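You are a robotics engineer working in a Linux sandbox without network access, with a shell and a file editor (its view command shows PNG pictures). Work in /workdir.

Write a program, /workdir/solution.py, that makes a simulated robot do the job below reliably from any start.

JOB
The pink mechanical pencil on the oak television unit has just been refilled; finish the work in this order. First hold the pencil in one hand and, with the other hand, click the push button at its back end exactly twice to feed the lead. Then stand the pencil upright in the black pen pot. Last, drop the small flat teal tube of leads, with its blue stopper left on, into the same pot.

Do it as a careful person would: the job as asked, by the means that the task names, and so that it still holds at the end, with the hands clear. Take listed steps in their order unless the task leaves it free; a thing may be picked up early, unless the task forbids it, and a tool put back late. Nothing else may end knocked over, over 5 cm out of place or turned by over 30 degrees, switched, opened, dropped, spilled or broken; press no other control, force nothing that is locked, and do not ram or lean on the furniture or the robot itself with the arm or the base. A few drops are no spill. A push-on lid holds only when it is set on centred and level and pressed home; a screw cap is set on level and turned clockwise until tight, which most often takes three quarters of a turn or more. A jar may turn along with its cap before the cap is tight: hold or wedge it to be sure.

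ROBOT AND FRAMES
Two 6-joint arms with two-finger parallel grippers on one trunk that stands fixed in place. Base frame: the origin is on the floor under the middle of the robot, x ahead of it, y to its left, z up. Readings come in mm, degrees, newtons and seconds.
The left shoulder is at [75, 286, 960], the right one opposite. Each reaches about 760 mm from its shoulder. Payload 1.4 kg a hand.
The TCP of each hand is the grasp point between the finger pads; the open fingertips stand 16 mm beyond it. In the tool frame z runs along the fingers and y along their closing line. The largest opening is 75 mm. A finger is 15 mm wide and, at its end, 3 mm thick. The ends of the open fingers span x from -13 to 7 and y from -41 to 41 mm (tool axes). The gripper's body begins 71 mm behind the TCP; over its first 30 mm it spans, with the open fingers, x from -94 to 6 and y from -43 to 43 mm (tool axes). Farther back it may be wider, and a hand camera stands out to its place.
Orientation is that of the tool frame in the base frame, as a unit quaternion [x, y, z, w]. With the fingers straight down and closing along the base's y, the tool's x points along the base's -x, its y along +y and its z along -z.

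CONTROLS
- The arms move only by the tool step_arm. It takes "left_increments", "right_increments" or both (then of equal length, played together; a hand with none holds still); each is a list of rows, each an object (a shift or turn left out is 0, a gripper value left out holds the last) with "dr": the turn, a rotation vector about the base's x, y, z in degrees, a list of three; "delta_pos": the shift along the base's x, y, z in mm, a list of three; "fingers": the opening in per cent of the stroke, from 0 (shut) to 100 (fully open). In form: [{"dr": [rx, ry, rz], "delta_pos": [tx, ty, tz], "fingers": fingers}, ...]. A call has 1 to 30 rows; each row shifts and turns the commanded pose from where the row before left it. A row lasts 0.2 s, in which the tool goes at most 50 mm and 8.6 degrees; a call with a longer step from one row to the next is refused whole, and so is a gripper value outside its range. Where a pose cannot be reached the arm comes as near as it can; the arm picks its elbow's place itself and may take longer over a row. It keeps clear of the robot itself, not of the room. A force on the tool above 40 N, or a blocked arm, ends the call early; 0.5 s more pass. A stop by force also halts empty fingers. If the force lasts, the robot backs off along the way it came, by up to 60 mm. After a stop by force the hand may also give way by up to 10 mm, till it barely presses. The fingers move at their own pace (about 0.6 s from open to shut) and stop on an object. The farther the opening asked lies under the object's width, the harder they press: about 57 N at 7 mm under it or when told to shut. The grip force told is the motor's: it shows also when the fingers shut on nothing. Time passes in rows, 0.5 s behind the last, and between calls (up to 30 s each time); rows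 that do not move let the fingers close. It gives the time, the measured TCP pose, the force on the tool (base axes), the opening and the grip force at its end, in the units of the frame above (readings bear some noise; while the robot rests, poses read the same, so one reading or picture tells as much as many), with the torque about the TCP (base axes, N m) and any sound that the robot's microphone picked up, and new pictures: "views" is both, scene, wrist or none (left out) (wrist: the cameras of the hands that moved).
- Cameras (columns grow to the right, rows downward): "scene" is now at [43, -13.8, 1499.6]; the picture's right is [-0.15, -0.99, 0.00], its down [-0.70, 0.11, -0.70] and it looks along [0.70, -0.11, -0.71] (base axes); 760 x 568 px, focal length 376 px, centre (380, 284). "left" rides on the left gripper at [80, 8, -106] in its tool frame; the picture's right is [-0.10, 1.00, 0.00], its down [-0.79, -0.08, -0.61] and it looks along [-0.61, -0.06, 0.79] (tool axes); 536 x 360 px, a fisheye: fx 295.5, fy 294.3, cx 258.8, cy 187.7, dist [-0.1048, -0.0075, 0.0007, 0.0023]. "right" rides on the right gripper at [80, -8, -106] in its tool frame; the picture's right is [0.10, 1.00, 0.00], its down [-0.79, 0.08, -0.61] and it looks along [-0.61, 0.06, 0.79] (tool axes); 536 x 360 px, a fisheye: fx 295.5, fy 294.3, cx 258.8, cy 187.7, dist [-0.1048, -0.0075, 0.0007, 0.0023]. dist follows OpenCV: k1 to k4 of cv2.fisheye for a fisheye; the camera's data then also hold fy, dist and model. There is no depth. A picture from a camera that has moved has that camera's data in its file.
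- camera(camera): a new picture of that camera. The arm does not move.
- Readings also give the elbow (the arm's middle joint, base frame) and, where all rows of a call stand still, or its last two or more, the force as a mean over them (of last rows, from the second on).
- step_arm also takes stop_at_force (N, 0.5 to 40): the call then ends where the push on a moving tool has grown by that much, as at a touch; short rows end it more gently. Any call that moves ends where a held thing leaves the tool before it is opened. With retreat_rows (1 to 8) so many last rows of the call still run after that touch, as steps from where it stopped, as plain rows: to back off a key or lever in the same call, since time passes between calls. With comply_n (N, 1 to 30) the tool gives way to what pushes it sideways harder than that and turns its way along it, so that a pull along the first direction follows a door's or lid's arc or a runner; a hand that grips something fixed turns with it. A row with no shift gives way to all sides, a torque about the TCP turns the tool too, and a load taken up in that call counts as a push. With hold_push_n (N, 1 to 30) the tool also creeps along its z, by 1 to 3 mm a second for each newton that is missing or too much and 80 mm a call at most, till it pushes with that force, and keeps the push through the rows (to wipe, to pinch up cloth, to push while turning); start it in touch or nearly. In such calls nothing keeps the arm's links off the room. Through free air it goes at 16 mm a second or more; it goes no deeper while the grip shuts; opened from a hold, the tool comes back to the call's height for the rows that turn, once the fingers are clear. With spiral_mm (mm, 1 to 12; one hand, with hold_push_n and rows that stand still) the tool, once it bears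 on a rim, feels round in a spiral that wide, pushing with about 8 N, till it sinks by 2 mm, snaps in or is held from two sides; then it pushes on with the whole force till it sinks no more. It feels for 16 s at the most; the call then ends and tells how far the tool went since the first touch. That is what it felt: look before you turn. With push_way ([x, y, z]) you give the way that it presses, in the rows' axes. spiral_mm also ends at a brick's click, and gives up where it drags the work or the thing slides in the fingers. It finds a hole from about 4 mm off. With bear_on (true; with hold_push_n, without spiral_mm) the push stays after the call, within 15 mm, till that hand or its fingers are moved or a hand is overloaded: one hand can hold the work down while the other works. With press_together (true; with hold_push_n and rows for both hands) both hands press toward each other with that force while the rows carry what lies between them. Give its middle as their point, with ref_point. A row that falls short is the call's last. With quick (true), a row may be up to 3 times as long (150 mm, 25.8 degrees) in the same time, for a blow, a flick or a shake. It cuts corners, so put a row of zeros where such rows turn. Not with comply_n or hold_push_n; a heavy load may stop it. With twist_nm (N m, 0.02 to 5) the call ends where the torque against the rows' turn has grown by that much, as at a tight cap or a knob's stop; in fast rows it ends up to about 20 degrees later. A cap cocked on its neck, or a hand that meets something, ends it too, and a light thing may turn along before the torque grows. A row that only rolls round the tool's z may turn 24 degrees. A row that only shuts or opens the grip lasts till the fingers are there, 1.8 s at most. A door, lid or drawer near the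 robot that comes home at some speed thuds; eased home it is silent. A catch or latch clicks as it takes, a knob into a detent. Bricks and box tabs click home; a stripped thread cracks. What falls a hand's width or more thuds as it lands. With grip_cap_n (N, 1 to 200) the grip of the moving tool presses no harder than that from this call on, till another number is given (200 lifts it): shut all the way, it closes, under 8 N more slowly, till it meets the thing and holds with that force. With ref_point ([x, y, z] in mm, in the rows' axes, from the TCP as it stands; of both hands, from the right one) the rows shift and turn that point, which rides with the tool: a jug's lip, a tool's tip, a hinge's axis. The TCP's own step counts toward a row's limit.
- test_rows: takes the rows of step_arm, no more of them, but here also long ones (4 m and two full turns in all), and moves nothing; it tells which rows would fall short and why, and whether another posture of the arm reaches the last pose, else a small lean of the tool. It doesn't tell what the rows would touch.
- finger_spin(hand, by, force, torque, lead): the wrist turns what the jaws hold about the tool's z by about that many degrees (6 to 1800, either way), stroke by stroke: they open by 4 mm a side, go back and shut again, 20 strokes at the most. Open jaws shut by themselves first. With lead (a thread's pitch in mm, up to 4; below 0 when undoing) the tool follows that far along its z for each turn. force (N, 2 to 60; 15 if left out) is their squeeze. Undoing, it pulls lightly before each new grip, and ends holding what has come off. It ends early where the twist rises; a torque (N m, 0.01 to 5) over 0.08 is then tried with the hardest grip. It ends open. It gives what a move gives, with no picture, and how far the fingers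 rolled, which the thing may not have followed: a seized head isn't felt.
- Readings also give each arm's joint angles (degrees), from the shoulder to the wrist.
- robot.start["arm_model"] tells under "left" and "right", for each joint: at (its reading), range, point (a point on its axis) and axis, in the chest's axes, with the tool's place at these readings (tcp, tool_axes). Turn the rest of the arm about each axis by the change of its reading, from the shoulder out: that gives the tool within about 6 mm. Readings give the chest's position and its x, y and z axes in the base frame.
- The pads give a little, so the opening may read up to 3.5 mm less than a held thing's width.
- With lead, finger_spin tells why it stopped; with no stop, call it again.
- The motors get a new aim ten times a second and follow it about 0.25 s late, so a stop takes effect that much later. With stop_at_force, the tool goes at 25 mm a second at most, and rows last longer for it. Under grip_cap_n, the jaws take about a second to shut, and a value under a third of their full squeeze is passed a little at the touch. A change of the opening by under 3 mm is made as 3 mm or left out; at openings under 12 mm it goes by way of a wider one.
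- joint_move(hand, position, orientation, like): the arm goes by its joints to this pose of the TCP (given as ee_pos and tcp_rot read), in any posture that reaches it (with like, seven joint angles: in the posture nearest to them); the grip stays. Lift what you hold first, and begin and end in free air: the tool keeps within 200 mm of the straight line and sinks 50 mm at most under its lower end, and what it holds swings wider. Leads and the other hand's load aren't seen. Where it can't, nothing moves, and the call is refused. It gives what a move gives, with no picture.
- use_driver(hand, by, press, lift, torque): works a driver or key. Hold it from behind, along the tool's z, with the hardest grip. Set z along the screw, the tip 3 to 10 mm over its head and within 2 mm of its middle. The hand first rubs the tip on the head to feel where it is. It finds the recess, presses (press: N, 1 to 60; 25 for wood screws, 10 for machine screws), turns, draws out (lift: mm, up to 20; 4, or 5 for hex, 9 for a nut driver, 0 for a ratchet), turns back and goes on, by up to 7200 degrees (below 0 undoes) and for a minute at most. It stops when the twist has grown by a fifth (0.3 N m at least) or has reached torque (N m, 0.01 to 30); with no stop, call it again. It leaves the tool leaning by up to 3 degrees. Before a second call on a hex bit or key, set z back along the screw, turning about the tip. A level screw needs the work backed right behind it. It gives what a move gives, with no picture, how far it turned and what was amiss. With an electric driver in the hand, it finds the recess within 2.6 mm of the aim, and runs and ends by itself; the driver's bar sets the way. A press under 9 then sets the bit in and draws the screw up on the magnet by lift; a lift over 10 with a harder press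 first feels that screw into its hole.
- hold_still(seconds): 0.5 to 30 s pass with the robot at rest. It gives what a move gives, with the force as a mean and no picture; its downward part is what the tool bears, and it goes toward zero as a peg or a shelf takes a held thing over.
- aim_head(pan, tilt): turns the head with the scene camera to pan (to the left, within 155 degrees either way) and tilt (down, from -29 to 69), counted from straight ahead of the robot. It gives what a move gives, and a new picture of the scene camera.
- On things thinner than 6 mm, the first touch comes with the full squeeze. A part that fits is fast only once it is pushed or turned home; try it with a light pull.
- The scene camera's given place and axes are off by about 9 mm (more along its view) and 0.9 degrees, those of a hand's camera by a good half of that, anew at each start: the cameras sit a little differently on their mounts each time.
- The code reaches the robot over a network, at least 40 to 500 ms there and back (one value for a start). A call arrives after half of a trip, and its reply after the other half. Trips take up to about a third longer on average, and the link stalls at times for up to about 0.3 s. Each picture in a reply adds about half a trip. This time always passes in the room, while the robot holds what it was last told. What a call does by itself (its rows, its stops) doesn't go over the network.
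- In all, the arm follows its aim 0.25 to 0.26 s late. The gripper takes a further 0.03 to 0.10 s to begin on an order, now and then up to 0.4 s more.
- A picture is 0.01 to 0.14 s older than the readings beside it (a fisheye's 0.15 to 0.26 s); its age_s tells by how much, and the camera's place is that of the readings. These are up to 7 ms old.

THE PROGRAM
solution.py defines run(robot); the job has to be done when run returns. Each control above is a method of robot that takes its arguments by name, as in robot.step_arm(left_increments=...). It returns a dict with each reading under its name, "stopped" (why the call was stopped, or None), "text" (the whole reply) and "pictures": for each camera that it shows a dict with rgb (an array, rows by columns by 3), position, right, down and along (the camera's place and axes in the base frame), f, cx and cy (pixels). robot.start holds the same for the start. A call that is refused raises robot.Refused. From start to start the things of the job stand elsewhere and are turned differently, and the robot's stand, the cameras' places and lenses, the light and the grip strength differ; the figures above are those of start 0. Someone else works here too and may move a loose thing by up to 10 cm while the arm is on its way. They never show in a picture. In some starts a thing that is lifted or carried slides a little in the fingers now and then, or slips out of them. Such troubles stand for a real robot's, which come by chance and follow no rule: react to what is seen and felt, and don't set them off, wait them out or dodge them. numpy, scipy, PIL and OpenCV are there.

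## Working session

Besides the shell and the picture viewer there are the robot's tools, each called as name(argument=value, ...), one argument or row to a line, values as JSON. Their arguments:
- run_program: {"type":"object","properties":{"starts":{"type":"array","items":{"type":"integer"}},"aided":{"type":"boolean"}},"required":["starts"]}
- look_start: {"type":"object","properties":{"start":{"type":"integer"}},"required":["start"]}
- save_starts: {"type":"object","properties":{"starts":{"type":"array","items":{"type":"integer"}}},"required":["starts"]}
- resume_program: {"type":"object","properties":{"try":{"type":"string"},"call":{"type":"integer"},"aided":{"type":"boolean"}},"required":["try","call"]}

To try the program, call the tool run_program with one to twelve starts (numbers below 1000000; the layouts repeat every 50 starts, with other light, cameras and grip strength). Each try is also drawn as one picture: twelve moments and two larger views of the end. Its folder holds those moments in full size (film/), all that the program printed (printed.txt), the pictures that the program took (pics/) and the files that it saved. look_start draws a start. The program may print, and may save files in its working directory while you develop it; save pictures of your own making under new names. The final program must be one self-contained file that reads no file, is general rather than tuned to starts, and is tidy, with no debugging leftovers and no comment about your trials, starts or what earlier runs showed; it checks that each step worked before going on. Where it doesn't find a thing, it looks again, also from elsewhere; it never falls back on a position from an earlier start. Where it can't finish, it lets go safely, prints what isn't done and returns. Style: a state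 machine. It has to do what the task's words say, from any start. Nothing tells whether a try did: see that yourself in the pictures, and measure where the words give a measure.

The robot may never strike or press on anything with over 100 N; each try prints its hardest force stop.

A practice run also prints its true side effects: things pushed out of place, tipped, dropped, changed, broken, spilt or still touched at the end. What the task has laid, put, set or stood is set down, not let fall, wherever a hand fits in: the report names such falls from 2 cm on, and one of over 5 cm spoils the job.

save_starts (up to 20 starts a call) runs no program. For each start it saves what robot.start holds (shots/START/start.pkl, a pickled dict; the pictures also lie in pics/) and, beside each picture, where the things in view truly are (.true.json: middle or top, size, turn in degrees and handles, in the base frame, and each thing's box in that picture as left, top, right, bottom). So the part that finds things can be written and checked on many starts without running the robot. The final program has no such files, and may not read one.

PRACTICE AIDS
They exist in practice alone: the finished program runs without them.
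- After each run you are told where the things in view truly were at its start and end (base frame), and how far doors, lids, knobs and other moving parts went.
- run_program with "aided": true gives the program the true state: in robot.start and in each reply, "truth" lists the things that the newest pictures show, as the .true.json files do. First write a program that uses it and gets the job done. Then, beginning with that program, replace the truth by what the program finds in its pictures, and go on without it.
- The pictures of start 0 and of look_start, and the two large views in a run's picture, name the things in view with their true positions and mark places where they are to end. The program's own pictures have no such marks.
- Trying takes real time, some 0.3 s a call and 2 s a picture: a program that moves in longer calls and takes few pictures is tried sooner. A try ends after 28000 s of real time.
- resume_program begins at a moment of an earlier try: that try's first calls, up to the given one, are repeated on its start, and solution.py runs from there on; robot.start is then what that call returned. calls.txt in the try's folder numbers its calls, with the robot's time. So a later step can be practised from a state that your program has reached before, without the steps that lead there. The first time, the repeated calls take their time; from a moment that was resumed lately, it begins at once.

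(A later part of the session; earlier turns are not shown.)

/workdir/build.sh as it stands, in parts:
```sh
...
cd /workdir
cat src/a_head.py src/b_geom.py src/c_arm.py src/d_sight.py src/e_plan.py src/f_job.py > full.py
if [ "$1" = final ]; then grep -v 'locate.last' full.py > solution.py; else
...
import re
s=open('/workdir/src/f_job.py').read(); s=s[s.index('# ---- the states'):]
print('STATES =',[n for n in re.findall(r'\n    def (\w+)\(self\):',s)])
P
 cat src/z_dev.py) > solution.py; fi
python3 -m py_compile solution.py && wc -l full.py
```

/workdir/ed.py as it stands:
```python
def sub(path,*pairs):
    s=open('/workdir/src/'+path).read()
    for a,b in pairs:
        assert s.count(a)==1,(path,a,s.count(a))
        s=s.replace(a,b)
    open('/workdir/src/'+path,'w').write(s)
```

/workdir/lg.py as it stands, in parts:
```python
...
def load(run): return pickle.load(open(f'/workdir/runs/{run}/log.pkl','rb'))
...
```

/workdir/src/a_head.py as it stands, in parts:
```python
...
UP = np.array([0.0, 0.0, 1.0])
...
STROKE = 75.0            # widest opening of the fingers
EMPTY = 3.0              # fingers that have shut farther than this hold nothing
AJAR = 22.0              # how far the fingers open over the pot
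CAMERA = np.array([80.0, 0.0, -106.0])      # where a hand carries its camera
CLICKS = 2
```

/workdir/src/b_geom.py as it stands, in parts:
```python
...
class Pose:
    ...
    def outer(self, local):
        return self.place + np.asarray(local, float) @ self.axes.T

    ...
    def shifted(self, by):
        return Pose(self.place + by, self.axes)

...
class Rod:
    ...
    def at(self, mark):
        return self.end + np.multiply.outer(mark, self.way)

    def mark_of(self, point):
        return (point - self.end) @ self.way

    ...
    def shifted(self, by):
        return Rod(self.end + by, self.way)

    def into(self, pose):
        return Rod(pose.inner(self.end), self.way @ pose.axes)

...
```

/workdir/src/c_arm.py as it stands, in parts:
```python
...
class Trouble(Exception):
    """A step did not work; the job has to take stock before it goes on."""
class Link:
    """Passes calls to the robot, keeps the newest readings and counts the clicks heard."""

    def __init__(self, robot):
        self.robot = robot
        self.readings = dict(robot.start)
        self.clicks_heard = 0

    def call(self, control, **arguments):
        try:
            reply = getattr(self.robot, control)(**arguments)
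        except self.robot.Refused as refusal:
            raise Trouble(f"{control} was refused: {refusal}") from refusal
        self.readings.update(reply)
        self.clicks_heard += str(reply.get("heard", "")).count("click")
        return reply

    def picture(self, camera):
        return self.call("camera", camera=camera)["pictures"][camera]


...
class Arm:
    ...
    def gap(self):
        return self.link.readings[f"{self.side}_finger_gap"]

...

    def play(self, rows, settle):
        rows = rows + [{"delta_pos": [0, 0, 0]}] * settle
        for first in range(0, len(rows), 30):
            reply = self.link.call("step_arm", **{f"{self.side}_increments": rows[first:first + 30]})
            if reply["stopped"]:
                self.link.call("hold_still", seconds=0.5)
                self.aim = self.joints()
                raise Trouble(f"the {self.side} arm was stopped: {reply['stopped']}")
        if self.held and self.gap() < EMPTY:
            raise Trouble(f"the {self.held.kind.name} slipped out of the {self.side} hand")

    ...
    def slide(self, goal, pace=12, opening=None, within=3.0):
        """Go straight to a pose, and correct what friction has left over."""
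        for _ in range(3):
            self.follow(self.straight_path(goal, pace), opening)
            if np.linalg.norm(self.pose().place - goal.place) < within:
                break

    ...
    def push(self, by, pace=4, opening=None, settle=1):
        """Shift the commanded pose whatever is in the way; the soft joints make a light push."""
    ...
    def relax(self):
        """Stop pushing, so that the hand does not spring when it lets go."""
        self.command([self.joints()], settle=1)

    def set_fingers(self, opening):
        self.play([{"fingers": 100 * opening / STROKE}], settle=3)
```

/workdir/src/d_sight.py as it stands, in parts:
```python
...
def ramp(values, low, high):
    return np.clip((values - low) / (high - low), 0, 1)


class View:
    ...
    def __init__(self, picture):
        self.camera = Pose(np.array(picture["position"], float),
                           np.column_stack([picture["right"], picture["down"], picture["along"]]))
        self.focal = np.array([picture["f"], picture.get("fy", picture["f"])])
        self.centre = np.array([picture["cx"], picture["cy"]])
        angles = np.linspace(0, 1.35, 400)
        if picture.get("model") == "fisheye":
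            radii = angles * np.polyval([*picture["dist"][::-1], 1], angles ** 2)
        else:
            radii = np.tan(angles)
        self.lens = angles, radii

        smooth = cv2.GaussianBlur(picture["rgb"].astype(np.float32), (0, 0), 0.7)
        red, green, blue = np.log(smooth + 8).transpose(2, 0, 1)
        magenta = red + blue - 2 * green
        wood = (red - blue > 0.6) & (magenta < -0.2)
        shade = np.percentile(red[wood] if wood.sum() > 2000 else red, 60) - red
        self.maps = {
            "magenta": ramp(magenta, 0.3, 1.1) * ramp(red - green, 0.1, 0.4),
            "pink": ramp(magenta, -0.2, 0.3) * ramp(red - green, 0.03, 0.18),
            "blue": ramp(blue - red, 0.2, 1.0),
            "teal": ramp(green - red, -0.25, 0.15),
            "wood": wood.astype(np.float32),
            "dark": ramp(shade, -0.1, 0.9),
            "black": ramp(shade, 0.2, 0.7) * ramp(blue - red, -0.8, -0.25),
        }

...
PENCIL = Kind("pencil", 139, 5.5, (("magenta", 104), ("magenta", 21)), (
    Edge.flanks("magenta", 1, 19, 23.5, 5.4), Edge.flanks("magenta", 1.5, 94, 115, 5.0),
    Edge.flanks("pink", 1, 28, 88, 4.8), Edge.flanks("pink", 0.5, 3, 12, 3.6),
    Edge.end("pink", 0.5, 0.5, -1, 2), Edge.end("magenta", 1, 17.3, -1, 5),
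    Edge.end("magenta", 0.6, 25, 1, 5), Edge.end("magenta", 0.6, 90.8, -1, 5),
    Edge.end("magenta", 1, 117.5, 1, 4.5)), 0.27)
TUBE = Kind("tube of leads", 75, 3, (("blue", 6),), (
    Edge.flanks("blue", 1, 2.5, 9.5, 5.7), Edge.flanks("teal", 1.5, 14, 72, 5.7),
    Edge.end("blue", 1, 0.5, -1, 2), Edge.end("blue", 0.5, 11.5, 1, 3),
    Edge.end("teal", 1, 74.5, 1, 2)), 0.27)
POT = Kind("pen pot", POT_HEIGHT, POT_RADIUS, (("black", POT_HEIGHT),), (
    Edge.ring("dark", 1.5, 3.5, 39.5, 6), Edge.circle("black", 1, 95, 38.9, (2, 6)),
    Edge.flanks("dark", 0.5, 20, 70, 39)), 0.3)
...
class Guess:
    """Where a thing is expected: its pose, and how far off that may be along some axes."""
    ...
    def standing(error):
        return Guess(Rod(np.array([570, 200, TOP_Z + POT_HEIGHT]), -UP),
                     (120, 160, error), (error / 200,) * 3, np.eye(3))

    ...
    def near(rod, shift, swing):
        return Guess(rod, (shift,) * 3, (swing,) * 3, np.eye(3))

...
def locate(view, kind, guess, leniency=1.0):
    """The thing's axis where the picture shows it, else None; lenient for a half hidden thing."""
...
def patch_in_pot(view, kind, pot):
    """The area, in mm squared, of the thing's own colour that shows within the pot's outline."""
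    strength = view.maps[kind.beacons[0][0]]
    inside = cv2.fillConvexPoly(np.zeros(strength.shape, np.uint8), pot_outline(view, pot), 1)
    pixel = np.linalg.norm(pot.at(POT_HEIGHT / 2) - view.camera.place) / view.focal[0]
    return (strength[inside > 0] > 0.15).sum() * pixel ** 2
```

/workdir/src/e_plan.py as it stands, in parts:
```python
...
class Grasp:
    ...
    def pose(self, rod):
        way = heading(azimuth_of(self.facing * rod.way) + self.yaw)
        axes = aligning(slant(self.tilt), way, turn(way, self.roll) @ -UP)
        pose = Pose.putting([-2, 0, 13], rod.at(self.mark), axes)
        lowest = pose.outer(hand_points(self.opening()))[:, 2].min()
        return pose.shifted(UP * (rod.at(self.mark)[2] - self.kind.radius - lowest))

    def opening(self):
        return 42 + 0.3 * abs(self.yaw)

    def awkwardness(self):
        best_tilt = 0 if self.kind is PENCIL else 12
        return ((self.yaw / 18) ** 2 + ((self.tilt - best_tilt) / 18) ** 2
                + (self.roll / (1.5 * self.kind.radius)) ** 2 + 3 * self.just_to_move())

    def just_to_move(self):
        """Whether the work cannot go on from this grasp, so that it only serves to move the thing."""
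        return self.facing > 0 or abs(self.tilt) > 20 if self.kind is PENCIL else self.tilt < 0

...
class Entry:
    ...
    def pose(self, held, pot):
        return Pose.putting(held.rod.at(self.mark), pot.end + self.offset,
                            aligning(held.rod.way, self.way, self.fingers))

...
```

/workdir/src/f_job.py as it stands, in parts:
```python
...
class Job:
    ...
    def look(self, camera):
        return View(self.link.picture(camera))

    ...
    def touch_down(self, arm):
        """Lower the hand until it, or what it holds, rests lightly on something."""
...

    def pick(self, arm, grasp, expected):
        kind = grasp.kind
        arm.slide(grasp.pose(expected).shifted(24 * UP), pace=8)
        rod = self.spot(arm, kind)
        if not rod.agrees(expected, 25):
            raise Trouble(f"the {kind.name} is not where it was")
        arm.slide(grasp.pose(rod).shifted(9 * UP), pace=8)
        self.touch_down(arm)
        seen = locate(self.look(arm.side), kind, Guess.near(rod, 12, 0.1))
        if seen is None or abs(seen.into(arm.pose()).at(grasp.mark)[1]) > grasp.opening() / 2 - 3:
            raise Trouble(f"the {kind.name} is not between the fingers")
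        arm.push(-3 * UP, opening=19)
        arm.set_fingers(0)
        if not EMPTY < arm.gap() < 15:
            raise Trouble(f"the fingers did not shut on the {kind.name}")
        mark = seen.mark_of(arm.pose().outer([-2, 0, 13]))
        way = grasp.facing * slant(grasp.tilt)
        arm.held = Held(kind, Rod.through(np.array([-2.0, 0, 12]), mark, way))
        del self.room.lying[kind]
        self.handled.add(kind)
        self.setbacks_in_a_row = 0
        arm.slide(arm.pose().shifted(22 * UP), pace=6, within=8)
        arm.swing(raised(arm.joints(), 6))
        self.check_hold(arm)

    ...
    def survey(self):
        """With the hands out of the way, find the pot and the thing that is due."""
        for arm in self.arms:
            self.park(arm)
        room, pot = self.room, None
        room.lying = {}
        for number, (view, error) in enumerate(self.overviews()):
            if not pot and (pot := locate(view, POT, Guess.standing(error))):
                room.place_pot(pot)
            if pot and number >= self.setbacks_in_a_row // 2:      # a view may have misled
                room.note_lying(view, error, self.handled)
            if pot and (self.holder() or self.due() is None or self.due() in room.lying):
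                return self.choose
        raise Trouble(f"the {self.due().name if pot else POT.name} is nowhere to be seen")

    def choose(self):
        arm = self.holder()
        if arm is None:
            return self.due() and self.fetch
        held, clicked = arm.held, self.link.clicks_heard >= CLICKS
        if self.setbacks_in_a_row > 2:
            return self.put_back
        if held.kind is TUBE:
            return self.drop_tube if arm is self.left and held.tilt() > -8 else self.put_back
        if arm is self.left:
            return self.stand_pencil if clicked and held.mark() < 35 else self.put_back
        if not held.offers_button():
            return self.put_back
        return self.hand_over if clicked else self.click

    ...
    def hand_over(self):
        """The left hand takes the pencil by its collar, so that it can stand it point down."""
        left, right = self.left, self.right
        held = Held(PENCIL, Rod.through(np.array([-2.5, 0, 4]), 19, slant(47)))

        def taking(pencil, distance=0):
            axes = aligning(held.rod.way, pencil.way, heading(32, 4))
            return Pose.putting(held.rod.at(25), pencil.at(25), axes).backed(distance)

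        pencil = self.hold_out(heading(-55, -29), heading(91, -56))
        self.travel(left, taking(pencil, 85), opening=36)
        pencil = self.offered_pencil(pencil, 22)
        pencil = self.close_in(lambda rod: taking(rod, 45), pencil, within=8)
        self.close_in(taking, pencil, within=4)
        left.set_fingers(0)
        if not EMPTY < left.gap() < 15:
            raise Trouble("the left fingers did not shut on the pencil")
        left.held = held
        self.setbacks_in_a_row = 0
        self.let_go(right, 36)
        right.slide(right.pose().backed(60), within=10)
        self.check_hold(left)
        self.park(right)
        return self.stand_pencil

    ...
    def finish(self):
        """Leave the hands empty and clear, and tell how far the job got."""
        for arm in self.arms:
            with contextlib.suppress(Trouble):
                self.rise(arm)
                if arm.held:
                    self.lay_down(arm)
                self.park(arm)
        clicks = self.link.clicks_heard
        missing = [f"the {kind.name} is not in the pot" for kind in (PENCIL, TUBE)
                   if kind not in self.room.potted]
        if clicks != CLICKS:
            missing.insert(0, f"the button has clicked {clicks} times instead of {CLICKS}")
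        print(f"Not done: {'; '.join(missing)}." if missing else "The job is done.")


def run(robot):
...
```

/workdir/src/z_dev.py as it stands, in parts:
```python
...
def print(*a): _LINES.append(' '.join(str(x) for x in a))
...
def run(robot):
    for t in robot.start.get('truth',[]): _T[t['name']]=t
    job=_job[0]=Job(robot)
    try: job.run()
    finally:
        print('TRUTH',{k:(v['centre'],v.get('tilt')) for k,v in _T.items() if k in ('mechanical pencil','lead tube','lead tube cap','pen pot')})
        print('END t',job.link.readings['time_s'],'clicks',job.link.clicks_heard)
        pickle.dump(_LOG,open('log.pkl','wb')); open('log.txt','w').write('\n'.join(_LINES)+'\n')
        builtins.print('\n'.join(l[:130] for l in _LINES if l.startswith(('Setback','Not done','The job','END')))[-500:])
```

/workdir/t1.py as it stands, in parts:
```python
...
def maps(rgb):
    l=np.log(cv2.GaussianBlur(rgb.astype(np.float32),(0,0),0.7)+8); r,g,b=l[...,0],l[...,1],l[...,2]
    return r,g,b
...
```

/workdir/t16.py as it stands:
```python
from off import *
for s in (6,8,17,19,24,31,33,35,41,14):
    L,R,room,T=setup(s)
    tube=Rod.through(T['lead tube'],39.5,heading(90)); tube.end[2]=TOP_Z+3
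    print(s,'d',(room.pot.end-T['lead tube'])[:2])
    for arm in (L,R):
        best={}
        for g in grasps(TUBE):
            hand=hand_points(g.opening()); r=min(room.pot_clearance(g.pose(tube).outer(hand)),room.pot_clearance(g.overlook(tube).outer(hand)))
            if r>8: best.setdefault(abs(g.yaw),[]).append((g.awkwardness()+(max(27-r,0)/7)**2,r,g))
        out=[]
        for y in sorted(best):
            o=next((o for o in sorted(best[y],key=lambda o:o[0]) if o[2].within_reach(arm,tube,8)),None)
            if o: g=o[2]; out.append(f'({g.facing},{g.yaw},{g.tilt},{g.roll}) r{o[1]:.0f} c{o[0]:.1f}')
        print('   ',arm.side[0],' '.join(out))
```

```bash
cd /workdir && python3 - <<'P'
from ed import sub
sub('c_arm.py',
('''    """Passes calls to the robot, keeps the newest readings and counts the clicks heard."""
''','''    """Passes calls to the robot, and keeps the newest readings and all sounds heard."""
'''),
('''        self.clicks_heard = 0

''','''        self.sounds = ""

'''),
('''        self.clicks_heard += str(reply.get("heard", "")).count("click")
        return reply
''','''        self.sounds += f" {reply.get('heard', '')}"
        return reply

    def clicks(self):
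        return self.sounds.count("click")

    def stopper_loose(self):
        return self.sounds.rfind("pop") > self.sounds.rfind("snap")
'''),
('''    def play(self, rows, settle):
        rows = rows + [{"delta_pos": [0, 0, 0]}] * settle
        for first in range(0, len(rows), 30):
            reply = self.link.call("step_arm", **{f"{self.side}_increments": rows[first:first + 30]})
''','''    def play(self, rows, settle, **options):
        rows = rows + [{"delta_pos": [0, 0, 0]}] * settle
        for first in range(0, len(rows), 30):
            options[f"{self.side}_increments"] = rows[first:first + 30]
            reply = self.link.call("step_arm", **options)
'''),
('''    def set_fingers(self, opening):
        self.play([{"fingers": 100 * opening / STROKE}], settle=3)
''','''    def set_fingers(self, opening, force=FULL_GRIP):
        self.play([{"fingers": 100 * opening / STROKE}], settle=3, grip_cap_n=force)

    def grips(self):
        return EMPTY < self.gap() < 15
'''))
sub('a_head.py',('''CAMERA =''','''LIGHT_GRIP, TUBE_GRIP, FULL_GRIP = 6, 25, 200       # limits of the fingers' force, in newtons
CAMERA ='''))
s=open('/workdir/src/f_job.py').read().replace('self.link.clicks_heard','self.link.clicks()'); open('/workdir/src/f_job.py','w').write(s)
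s=open('/workdir/src/z_dev.py').read().replace('link.clicks_heard','link.clicks()'); open('/workdir/src/z_dev.py','w').write(s)
sub('f_job.py',
('''    def pick(self, arm, grasp, expected):
''','''    def straddle(self, arm, grasp, rod):
        """Set the open fingers down on the top with the thing between them; gives its axis."""
        for _ in range(3):
            arm.slide(grasp.pose(rod).shifted(9 * UP), pace=8)
            self.touch_down(arm)
            rod = locate(self.look(arm.side), grasp.kind, Guess.near(rod, 12, 0.1))
            if rod is None:
                break
            print('    miss',(grasp.pose(rod).place - arm.pose().place) @ arm.pose().axes)
            if np.linalg.norm((grasp.pose(rod).place - arm.pose().place)[:2]) < 8:
                return rod
            arm.slide(arm.pose().shifted(12 * UP), pace=8, within=8)
        raise Trouble(f"the {grasp.kind.name} does not come between the fingers")

    def pick(self, arm, grasp, expected):
'''),
('''        arm.slide(grasp.pose(rod).shifted(9 * UP), pace=8)
        self.touch_down(arm)
        seen = locate(self.look(arm.side), kind, Guess.near(rod, 12, 0.1))
        if seen is None or abs(seen.into(arm.pose()).at(grasp.mark)[1]) > grasp.opening() / 2 - 3:
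            raise Trouble(f"the {kind.name} is not between the fingers")
        arm.push(-3 * UP, opening=19)
        arm.set_fingers(0)
        if not EMPTY < arm.gap() < 15:
            raise Trouble(f"the fingers did not shut on the {kind.name}")
        mark = seen.mark_of(arm.pose().outer([-2, 0, 13]))
''','''        rod = self.straddle(arm, grasp, rod)
        arm.relax()
        arm.set_fingers(21, LIGHT_GRIP)
        self.touch_down(arm)
        arm.relax()
        arm.set_fingers(0, LIGHT_GRIP)
        arm.set_fingers(0, TUBE_GRIP if kind is TUBE else FULL_GRIP)
        if not arm.grips():
            raise Trouble(f"the fingers did not shut on the {kind.name}")
        mark = rod.mark_of(arm.pose().outer([-2, 0, 13]))
'''),
('''        if not EMPTY < left.gap() < 15:
''','''        if not left.grips():
'''),
('''            missing.insert(0, f"the button has clicked {clicks} times instead of {CLICKS}")
''','''            missing.insert(0, f"the button has clicked {clicks} times instead of {CLICKS}")
        if self.link.stopper_loose():
            missing.append("the stopper has come loose")
'''),
('''locate(view, POT, Guess.standing(error))):''','''locate(view, POT, Guess.standing(error), leniency)):'''),
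('''            if not pot and (pot :=''','''            leniency = 1.25 if view is self.top_view else 1
            if not pot and (pot :='''))
sub('e_plan.py',
('''        best_tilt = 0 if self.kind is PENCIL else 12
        return ((self.yaw / 18) ** 2 + ((self.tilt - best_tilt) / 18) ** 2
                + (self.roll / (1.5 * self.kind.radius)) ** 2 + 3 * self.just_to_move())
''','''        best_tilt, easy_yaw = (0, 18) if self.kind is PENCIL else (12, 14)
        return ((self.yaw / easy_yaw) ** 2 + ((self.tilt - best_tilt) / 18) ** 2
                + (self.roll / (1.5 * self.kind.radius)) ** 2
                + 0.5 * (self.facing > 0) + 3 * self.just_to_move())
'''))
sub('d_sight.py',
('''            "wood": wood''','''            "green": ramp(green - red, 0.1, 0.5),
            "wood": wood'''),
('''    strength = view.maps[kind.beacons[0][0]]
''','''    strength = view.maps["magenta" if kind is PENCIL else "green"]
'''))
sub('z_dev.py',
('''        print('END t',''','''        tube=_T.get('lead tube'); cap=_T.get('lead tube cap')
        stray=[(k,v['centre']) for k,v in _T.items() if 'fine pencil lead' in k and tube and np.linalg.norm(np.array(v['centre'])-tube['centre'])>25]
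        print('END stray',stray,'cap',tube and cap and round(np.linalg.norm(np.array(cap['centre'])-tube['centre'])))
        print('END t','''))
P
./build.sh; grep -o '"name": "[^"]*"' -rh runs/028_start317/*.json runs/028_start317/pics/*.json 2>/dev/null | sort | uniq -c; python3 - <<'P'
import pickle
L=pickle.load(open('/workdir/runs/028_start317/log.pkl','rb'))
for k,v in L[-1]['truth'].items(): print(k,v['centre'])
P
python3 t16.py
```

```text
1314 full.py
mechanical pencil [605.0, 109.0, 764.0]
pen pot [602.0, 105.0, 759.0]
lead tube [601.0, 108.0, 732.0]
pen [550.0, 750.0, 715.0]
top grey drawer [521.0, 640.0, 549.0]
paper sheet [829.0, -105.0, 710.0]
book [492.0, -2.0, 487.0]
pink pencil button [630.0, 82.0, 821.0]
pencil cap [631.0, 80.0, 824.0]
lead tube cap [592.0, 77.0, 747.0]
wood door [342.0, -299.0, 373.0]
fine pencil lead [406.0, 108.0, 710.0]
notebook [502.0, 240.0, 376.0]
6 d [87. 87.]
    l (1,0,0,-10) r48 c5.9 (1,-12,0,-10) r31 c6.6 (1,-24,0,-5) r17 c7.2 (1,-36,10,-5) r34 c8.4 (1,-48,10,0) r30 c12.3
    r (-1,0,-34,10) r45 c14.5 (1,12,34,-10) r55 c7.7 (-1,-24,-34,0) r42 c12.5 (-1,-36,-34,0) r49 c16.1 (-1,-48,-34,0) r51 c21.3
8 d [89. 44.]
    l (1,0,0,-10) r27 c5.9 (1,-12,0,-10) r28 c6.6 (1,-24,0,-5) r21 c5.9 (1,-36,10,-5) r31 c8.4 (1,-48,10,0) r26 c12.3
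    r (-1,0,-34,10) r25 c14.6 (1,12,34,-10) r32 c7.7 (-1,-24,-34,5) r19 c15.1 (-1,-36,-34,0) r23 c16.5 (-1,-48,-34,0) r32 c21.3
17 d [51. 91.]
    l (1,0,-10,-10) r9 c16.9 (1,-12,0,-15) r22 c13.4 (1,-24,10,-15) r34 c14.6 (1,-36,10,-10) r28 c12.1 (1,-48,10,-5) r27 c13.5
    r (-1,0,-34,5) r25 c10.8 (1,12,10,-10) r39 c6.2 (-1,-24,-34,0) r35 c12.5 (-1,-36,-34,0) r36 c16.1 (-1,-48,-34,0) r34 c21.3
19 d [95. 94.]
    l (1,0,0,-5) r46 c2.2 (1,-12,0,-5) r28 c2.9 (1,-24,10,-5) r38 c4.7 (1,-36,10,0) r32 c7.1 (1,-48,20,5) r58 c13.7
    r 
24 d [85. 48.]
    l (1,0,0,-5) r20 c3.1 (1,-12,10,-5) r31 c2.5 (1,-24,10,-5) r32 c4.7 (1,-36,10,0) r25 c7.2 (1,-48,10,0) r25 c12.3
    r (-1,0,-20,10) r18 c12.8 (1,12,34,0) r29 c2.7 (1,24,20,-10) r25 c8.6 (1,36,0,-10) r22 c13.0 (-1,-48,-34,0) r32 c21.3
31 d [ 69. 141.]
    l (1,0,-10,-10) r26 c9.9 (1,12,-20,-5) r41 c8.6 (1,24,-20,-5) r61 c10.8 (1,-36,10,-10) r46 c12.1 (1,-48,10,-5) r42 c13.5
    r (-1,0,-34,5) r71 c10.8 (1,12,10,-10) r74 c6.2 (-1,-24,-34,0) r79 c12.5 (-1,-36,-34,0) r78 c16.1 (-1,-48,-34,0) r71 c21.3
33 d [109.  36.]
    l (-1,0,10,0) r24 c0.2 (-1,-12,10,5) r24 c2.2 (1,-24,0,-5) r38 c5.1 (1,-36,10,-5) r39 c8.4 (1,-48,10,0) r28 c12.3
    r (-1,0,-34,10) r43 c14.5 (1,12,34,-10) r48 c7.7 (-1,-24,-34,0) r28 c12.5 (-1,-36,-34,0) r34 c16.1 (-1,-48,-34,0) r38 c21.3
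35 d [96. 46.]
    l (1,0,0,0) r22 c1.4 (1,-12,10,0) r35 c1.2 (1,-24,10,0) r29 c3.5 (1,-36,10,0) r27 c7.1 (1,-48,10,0) r27 c12.3
    r (-1,0,-34,5) r25 c10.9 (-1,-12,-34,5) r24 c11.7 (-1,-24,-34,0) r22 c13.0 (-1,-36,-34,0) r29 c16.1 (-1,-48,-34,0) r36 c21.3
41 d [ 19. 125.]
    l (1,0,10,-10) r37 c5.5 (1,-12,10,-5) r32 c2.5 (1,-24,10,-5) r30 c4.7 (1,-36,10,0) r31 c7.1 (1,-48,10,0) r36 c12.3
    r (-1,0,-34,0) r49 c9.5 (1,12,34,0) r68 c2.7 (1,24,10,-10) r48 c8.4 (1,36,0,-10) r49 c12.5 (-1,-48,-34,0) r36 c21.3
14 d [ 95. 107.]
    l (1,0,0,-5) r46 c2.2 (1,-12,10,-5) r48 c2.5 (1,-24,10,-5) r41 c4.7 (1,-36,10,0) r37 c7.1 (1,-48,10,0) r37 c12.3
    r (-1,0,-34,0) r49 c9.5 (1,12,34,0) r75 c2.7 (1,24,10,-10) r72 c8.4 (1,36,0,-10) r65 c12.5 (-1,-48,-34,0) r68 c21.3
```

run_program(
  starts=[317,104,320,319,315,356,358,324,331],
  aided=true,
)

```text
start 317: the program ran to its end; ended at 398 s after 213 calls; force stops 0; side effects: none; picture: runs/031_start317/film.png
truly, at the start (base frame, mm): mechanical pencil middle [550.0, -161.0, 716.0], turned 0.0 degrees; pen pot middle [601.0, 105.0, 759.0], turned -2.0 degrees; lead tube middle [550.0, 14.0, 713.0], turned 0.0 degrees
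truly, at the end (base frame, mm): mechanical pencil middle [616.0, 128.0, 774.0], turned 156.0 degrees; pink pencil button middle [624.0, 135.0, 841.0], slid to -0.0 (shut 0.0, open 3.0); pen pot middle [603.0, 106.0, 759.0], turned -3.0 degrees; lead tube middle [605.0, 107.0, 733.0], turned -104.0 degrees; pen middle [450.0, 750.0, 715.0], turned -90.0 degrees; pen middle [550.0, 750.0, 715.0], turned -90.0 degrees; top grey drawer middle [521.0, 640.0, 549.0], slid to 0.0 (shut 0.0, open 400.0); lead tube cap middle [575.0, 114.0, 719.0], turned -104.0 degrees
truly, parts that move: top grey drawer slides from 0 (shut) to 400 (open) mm: 0 at the start, 0 to 0 on the way, 0 at the end; pink pencil button slides from 0 (shut) to 3 (open) mm: -0 at the start, -0 to 3 on the way, -0 at the end; wood door turns from 0 (shut) to 100 (open) degrees: 0 at the start, 0 to 0 on the way, 0 at the end
Setback: the fingers did not shut on the tube of leads.
The job is done.
END stray [('fine pencil lead', [548.0, 16.0, 712.0])] cap 34
END t 397.9 clicks 2

start 104: the program ran to its end; ended at 326 s after 145 calls; force stops 0; side effects: none; picture: runs/031_start104/film.png
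truly, at the start (base frame, mm): mechanical pencil middle [550.0, -61.0, 716.0], turned 0.0 degrees; pen pot middle [682.0, 286.0, 759.0], turned 52.0 degrees; lead tube middle [550.0, 114.0, 713.0], turned 0.0 degrees
truly, at the end (base frame, mm): mechanical pencil middle [677.0, 309.0, 773.0], turned 179.0 degrees; pink pencil button middle [678.0, 323.0, 840.0], slid to -0.0 (shut 0.0, open 3.0); pen pot middle [683.0, 286.0, 759.0], turned 52.0 degrees; lead tube middle [684.0, 288.0, 733.0], turned -53.0 degrees; lead tube cap middle [659.0, 269.0, 719.0], turned -53.0 degrees; pen middle [550.0, 850.0, 715.0], turned -90.0 degrees; top grey drawer middle [521.0, 740.0, 549.0], slid to 0.0 (shut 0.0, open 400.0)
truly, parts that move: top grey drawer slides from 0 (shut) to 400 (open) mm: 0 at the start, 0 to 0 on the way, 0 at the end; pink pencil button slides from 0 (shut) to 3 (open) mm: -0 at the start, -0 to 3 on the way, -0 at the end; wood door turns from 0 (shut) to 100 (open) degrees: 0 at the start, 0 to 0 on the way, 0 at the end
The job is done.
END stray [('fine pencil lead', [548.0, 116.0, 712.0])] cap 34
END t 326.1 clicks 2

start 320: the program ran to its end; ended at 257 s after 130 calls; force stops 0; side effects: none; picture: runs/031_start320/film.png
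truly, at the start (base frame, mm): mechanical pencil middle [550.0, -61.0, 716.0], turned 0.0 degrees; pen pot middle [682.0, 339.0, 759.0], turned -122.0 degrees; lead tube middle [550.0, 114.0, 713.0], turned 0.0 degrees
truly, at the end (base frame, mm): mechanical pencil middle [689.0, 338.0, 764.0], turned -104.0 degrees; pink pencil button middle [687.0, 378.0, 820.0], slid to -0.0 (shut 0.0, open 3.0); pen pot middle [686.0, 339.0, 759.0], turned -122.0 degrees; lead tube middle [680.0, 323.0, 746.0], turned -67.0 degrees; lead tube cap middle [658.0, 332.0, 722.0], turned -67.0 degrees; pen middle [550.0, 850.0, 715.0], turned -90.0 degrees; top grey drawer middle [521.0, 740.0, 549.0], slid to 0.0 (shut 0.0, open 400.0)
truly, parts that move: top grey drawer slides from 0 (shut) to 400 (open) mm: 0 at the start, 0 to 0 on the way, 0 at the end; pink pencil button slides from 0 (shut) to 3 (open) mm: -0 at the start, -0 to 3 on the way, -0 at the end; wood door turns from 0 (shut) to 100 (open) degrees: 0 at the start, 0 to 0 on the way, 0 at the end
The job is done.
END stray [('fine pencil lead', [550.0, 112.0, 712.0])] cap 34
END t 257.1 clicks 2

start 319: the program ran to its end; ended at 282 s after 135 calls; force stops 0; side effects: none; picture: runs/031_start319/film.png
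truly, at the start (base frame, mm): mechanical pencil middle [550.0, -61.0, 716.0], turned 0.0 degrees; pen pot middle [645.0, 209.0, 759.0], turned 137.0 degrees; lead tube middle [550.0, 115.0, 713.0], turned 0.0 degrees
truly, at the end (base frame, mm): mechanical pencil middle [650.0, 236.0, 774.0], turned 171.0 degrees; pink pencil button middle [654.0, 246.0, 841.0], slid to -0.0 (shut 0.0, open 3.0); pen pot middle [646.0, 210.0, 759.0], turned 138.0 degrees; lead tube middle [646.0, 208.0, 732.0], turned 28.0 degrees; lead tube cap middle [633.0, 237.0, 746.0], turned 28.0 degrees; pen middle [550.0, 850.0, 715.0], turned -90.0 degrees; top grey drawer middle [521.0, 740.0, 549.0], slid to 0.0 (shut 0.0, open 400.0)
truly, parts that move: top grey drawer slides from 0 (shut) to 400 (open) mm: 0 at the start, 0 to 0 on the way, 0 at the end; pink pencil button slides from 0 (shut) to 3 (open) mm: -0 at the start, -0 to 3 on the way, -0 at the end; wood door turns from 0 (shut) to 100 (open) degrees: 0 at the start, 0 to 0 on the way, 0 at the end
The job is done.
END stray [('fine pencil lead', [548.0, 116.0, 712.0])] cap 35
END t 282.2 clicks 2

start 315: the program ran to its end; ended at 252 s after 125 calls; force stops 0; side effects: none; picture: runs/031_start315/film.png
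truly, at the start (base frame, mm): mechanical pencil middle [450.0, -111.0, 716.0], turned 0.0 degrees; pen pot middle [570.0, 195.0, 759.0], turned -76.0 degrees; lead tube middle [450.0, 64.0, 713.0], turned 0.0 degrees
truly, at the end (base frame, mm): mechanical pencil middle [582.0, 220.0, 773.0], turned 175.0 degrees; pink pencil button middle [588.0, 235.0, 839.0], slid to -0.0 (shut 0.0, open 3.0); pen pot middle [580.0, 197.0, 759.0], turned -71.0 degrees; lead tube middle [589.0, 189.0, 748.0], turned -100.0 degrees; pen middle [450.0, 800.0, 715.0], turned -90.0 degrees; top grey drawer middle [421.0, 690.0, 549.0], slid to 0.0 (shut 0.0, open 400.0); lead tube cap middle [569.0, 191.0, 720.0], turned -100.0 degrees
truly, parts that move: top grey drawer slides from 0 (shut) to 400 (open) mm: 0 at the start, 0 to 0 on the way, 0 at the end; pink pencil button slides from 0 (shut) to 3 (open) mm: -0 at the start, -0 to 3 on the way, -0 at the end; wood door turns from 0 (shut) to 100 (open) degrees: 0 at the start, 0 to 0 on the way, 0 at the end
The job is done.
END stray [('fine pencil lead', [449.0, 63.0, 712.0])] cap 34
END t 252.0 clicks 2

start 356: the program ran to its end; ended at 280 s after 136 calls; force stops 0; side effects: none; picture: runs/031_start356/film.png
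truly, at the start (base frame, mm): mechanical pencil middle [550.0, -111.0, 716.0], turned 0.0 degrees; pen pot middle [637.0, 151.0, 759.0], turned -175.0 degrees; lead tube middle [550.0, 64.0, 713.0], turned 0.0 degrees
truly, at the end (base frame, mm): mechanical pencil middle [649.0, 175.0, 774.0], turned 135.0 degrees; pink pencil button middle [657.0, 185.0, 840.0], slid to -0.0 (shut 0.0, open 3.0); pen pot middle [640.0, 152.0, 759.0], turned -173.0 degrees; lead tube middle [641.0, 149.0, 732.0], turned -98.0 degrees; pen middle [450.0, 800.0, 715.0], turned -90.0 degrees; pen middle [550.0, 800.0, 715.0], turned -90.0 degrees; top grey drawer middle [521.0, 690.0, 549.0], slid to 0.0 (shut 0.0, open 400.0); lead tube cap middle [610.0, 153.0, 719.0], turned -98.0 degrees
truly, parts that move: top grey drawer slides from 0 (shut) to 400 (open) mm: 0 at the start, 0 to 0 on the way, 0 at the end; pink pencil button slides from 0 (shut) to 3 (open) mm: -0 at the start, -0 to 3 on the way, -0 at the end; wood door turns from 0 (shut) to 100 (open) degrees: 0 at the start, 0 to 0 on the way, 0 at the end
The job is done.
END stray [('fine pencil lead', [550.0, 62.0, 712.0])] cap 34
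END t 279.7 clicks 2

start 358: the program ran to its end; ended at 290 s after 137 calls; force stops 0; side effects: none; picture: runs/031_start358/film.png
truly, at the start (base frame, mm): mechanical pencil middle [550.0, -111.0, 716.0], turned 0.0 degrees; pen pot middle [639.0, 108.0, 759.0], turned 123.0 degrees; lead tube middle [550.0, 64.0, 713.0], turned 0.0 degrees
truly, at the end (base frame, mm): mechanical pencil middle [644.0, 132.0, 773.0], turned 169.0 degrees; pink pencil button middle [648.0, 147.0, 840.0], slid to -0.0 (shut 0.0, open 3.0); pen pot middle [644.0, 109.0, 759.0], turned 124.0 degrees; lead tube middle [646.0, 108.0, 733.0], turned -97.0 degrees; pen middle [450.0, 800.0, 715.0], turned -90.0 degrees; pen middle [550.0, 800.0, 715.0], turned -90.0 degrees; top grey drawer middle [521.0, 690.0, 549.0], slid to 0.0 (shut 0.0, open 400.0)
truly, parts that move: top grey drawer slides from 0 (shut) to 400 (open) mm: 0 at the start, 0 to 0 on the way, 0 at the end; pink pencil button slides from 0 (shut) to 3 (open) mm: -0 at the start, -0 to 3 on the way, -0 at the end; wood door turns from 0 (shut) to 100 (open) degrees: 0 at the start, 0 to 0 on the way, 0 at the end
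The job is done.
END stray [('fine pencil lead', [548.0, 66.0, 712.0])] cap 34
END t 290.4 clicks 2

start 324: the program ran to its end; ended at 574 s after 291 calls; force stops 0; side effects: none; picture: runs/031_start324/film.png
truly, at the start (base frame, mm): mechanical pencil middle [500.0, -111.0, 716.0], turned 0.0 degrees; pen pot middle [585.0, 112.0, 759.0], turned -44.0 degrees; lead tube middle [500.0, 64.0, 713.0], turned 0.0 degrees
truly, at the end (base frame, mm): mechanical pencil middle [591.0, 112.0, 764.0], turned -23.0 degrees; pen pot middle [588.0, 111.0, 759.0], turned -46.0 degrees; lead tube middle [615.0, 112.0, 749.0], turned 86.0 degrees; pen middle [400.0, 800.0, 715.0], turned -90.0 degrees; pen middle [500.0, 800.0, 715.0], turned -90.0 degrees; top grey drawer middle [471.0, 690.0, 549.0], slid to 0.0 (shut 0.0, open 400.0); pencil cap middle [552.0, 127.0, 823.0], turned -23.0 degrees
truly, parts that move: top grey drawer slides from 0 (shut) to 400 (open) mm: 0 at the start, 0 to 0 on the way, 0 at the end; pink pencil button slides from 0 (shut) to 3 (open) mm: -0 at the start, -0 to 3 on the way, -0 at the end; wood door turns from 0 (shut) to 100 (open) degrees: 0 at the start, 0 to 0 on the way, 0 at the end
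Setback: the left fingers did not shut on the pencil.
Setback: the left fingers did not shut on the pencil.
Setback: the right arm was stopped: stopped in row 2 (left hand): the held thing left the tool; the commanded pose is now the meas
The job is done.
END stray [('fine pencil lead', [498.0, 66.0, 712.0])] cap 35
END t 574.3 clicks 2

start 331: the program ran to its end; ended at 309 s after 139 calls; force stops 0; side effects: none; picture: runs/031_start331/film.png
truly, at the start (base frame, mm): mechanical pencil middle [550.0, -161.0, 716.0], turned 0.0 degrees; pen pot middle [619.0, 155.0, 759.0], turned 80.0 degrees; lead tube middle [550.0, 14.0, 713.0], turned 0.0 degrees
truly, at the end (base frame, mm): mechanical pencil middle [635.0, 180.0, 773.0], turned 163.0 degrees; pink pencil button middle [643.0, 193.0, 839.0], slid to -0.0 (shut 0.0, open 3.0); pen pot middle [626.0, 159.0, 759.0], turned 81.0 degrees; lead tube middle [628.0, 159.0, 733.0], turned -100.0 degrees; pen middle [450.0, 750.0, 715.0], turned -90.0 degrees; pen middle [550.0, 750.0, 715.0], turned -90.0 degrees; top grey drawer middle [521.0, 640.0, 549.0], slid to 0.0 (shut 0.0, open 400.0); lead tube cap middle [597.0, 164.0, 719.0], turned -100.0 degrees; eraser middle [600.0, 880.0, 716.0], turned -75.0 degrees
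truly, parts that move: top grey drawer slides from 0 (shut) to 400 (open) mm: 0 at the start, 0 to 0 on the way, 0 at the end; pink pencil button slides from 0 (shut) to 3 (open) mm: -0 at the start, -0 to 3 on the way, -0 at the end; wood door turns from 0 (shut) to 100 (open) degrees: 0 at the start, 0 to 0 on the way, 0 at the end
The job is done.
END stray [('fine pencil lead', [549.0, 13.0, 712.0])] cap 34
END t 308.9 clicks 2
```

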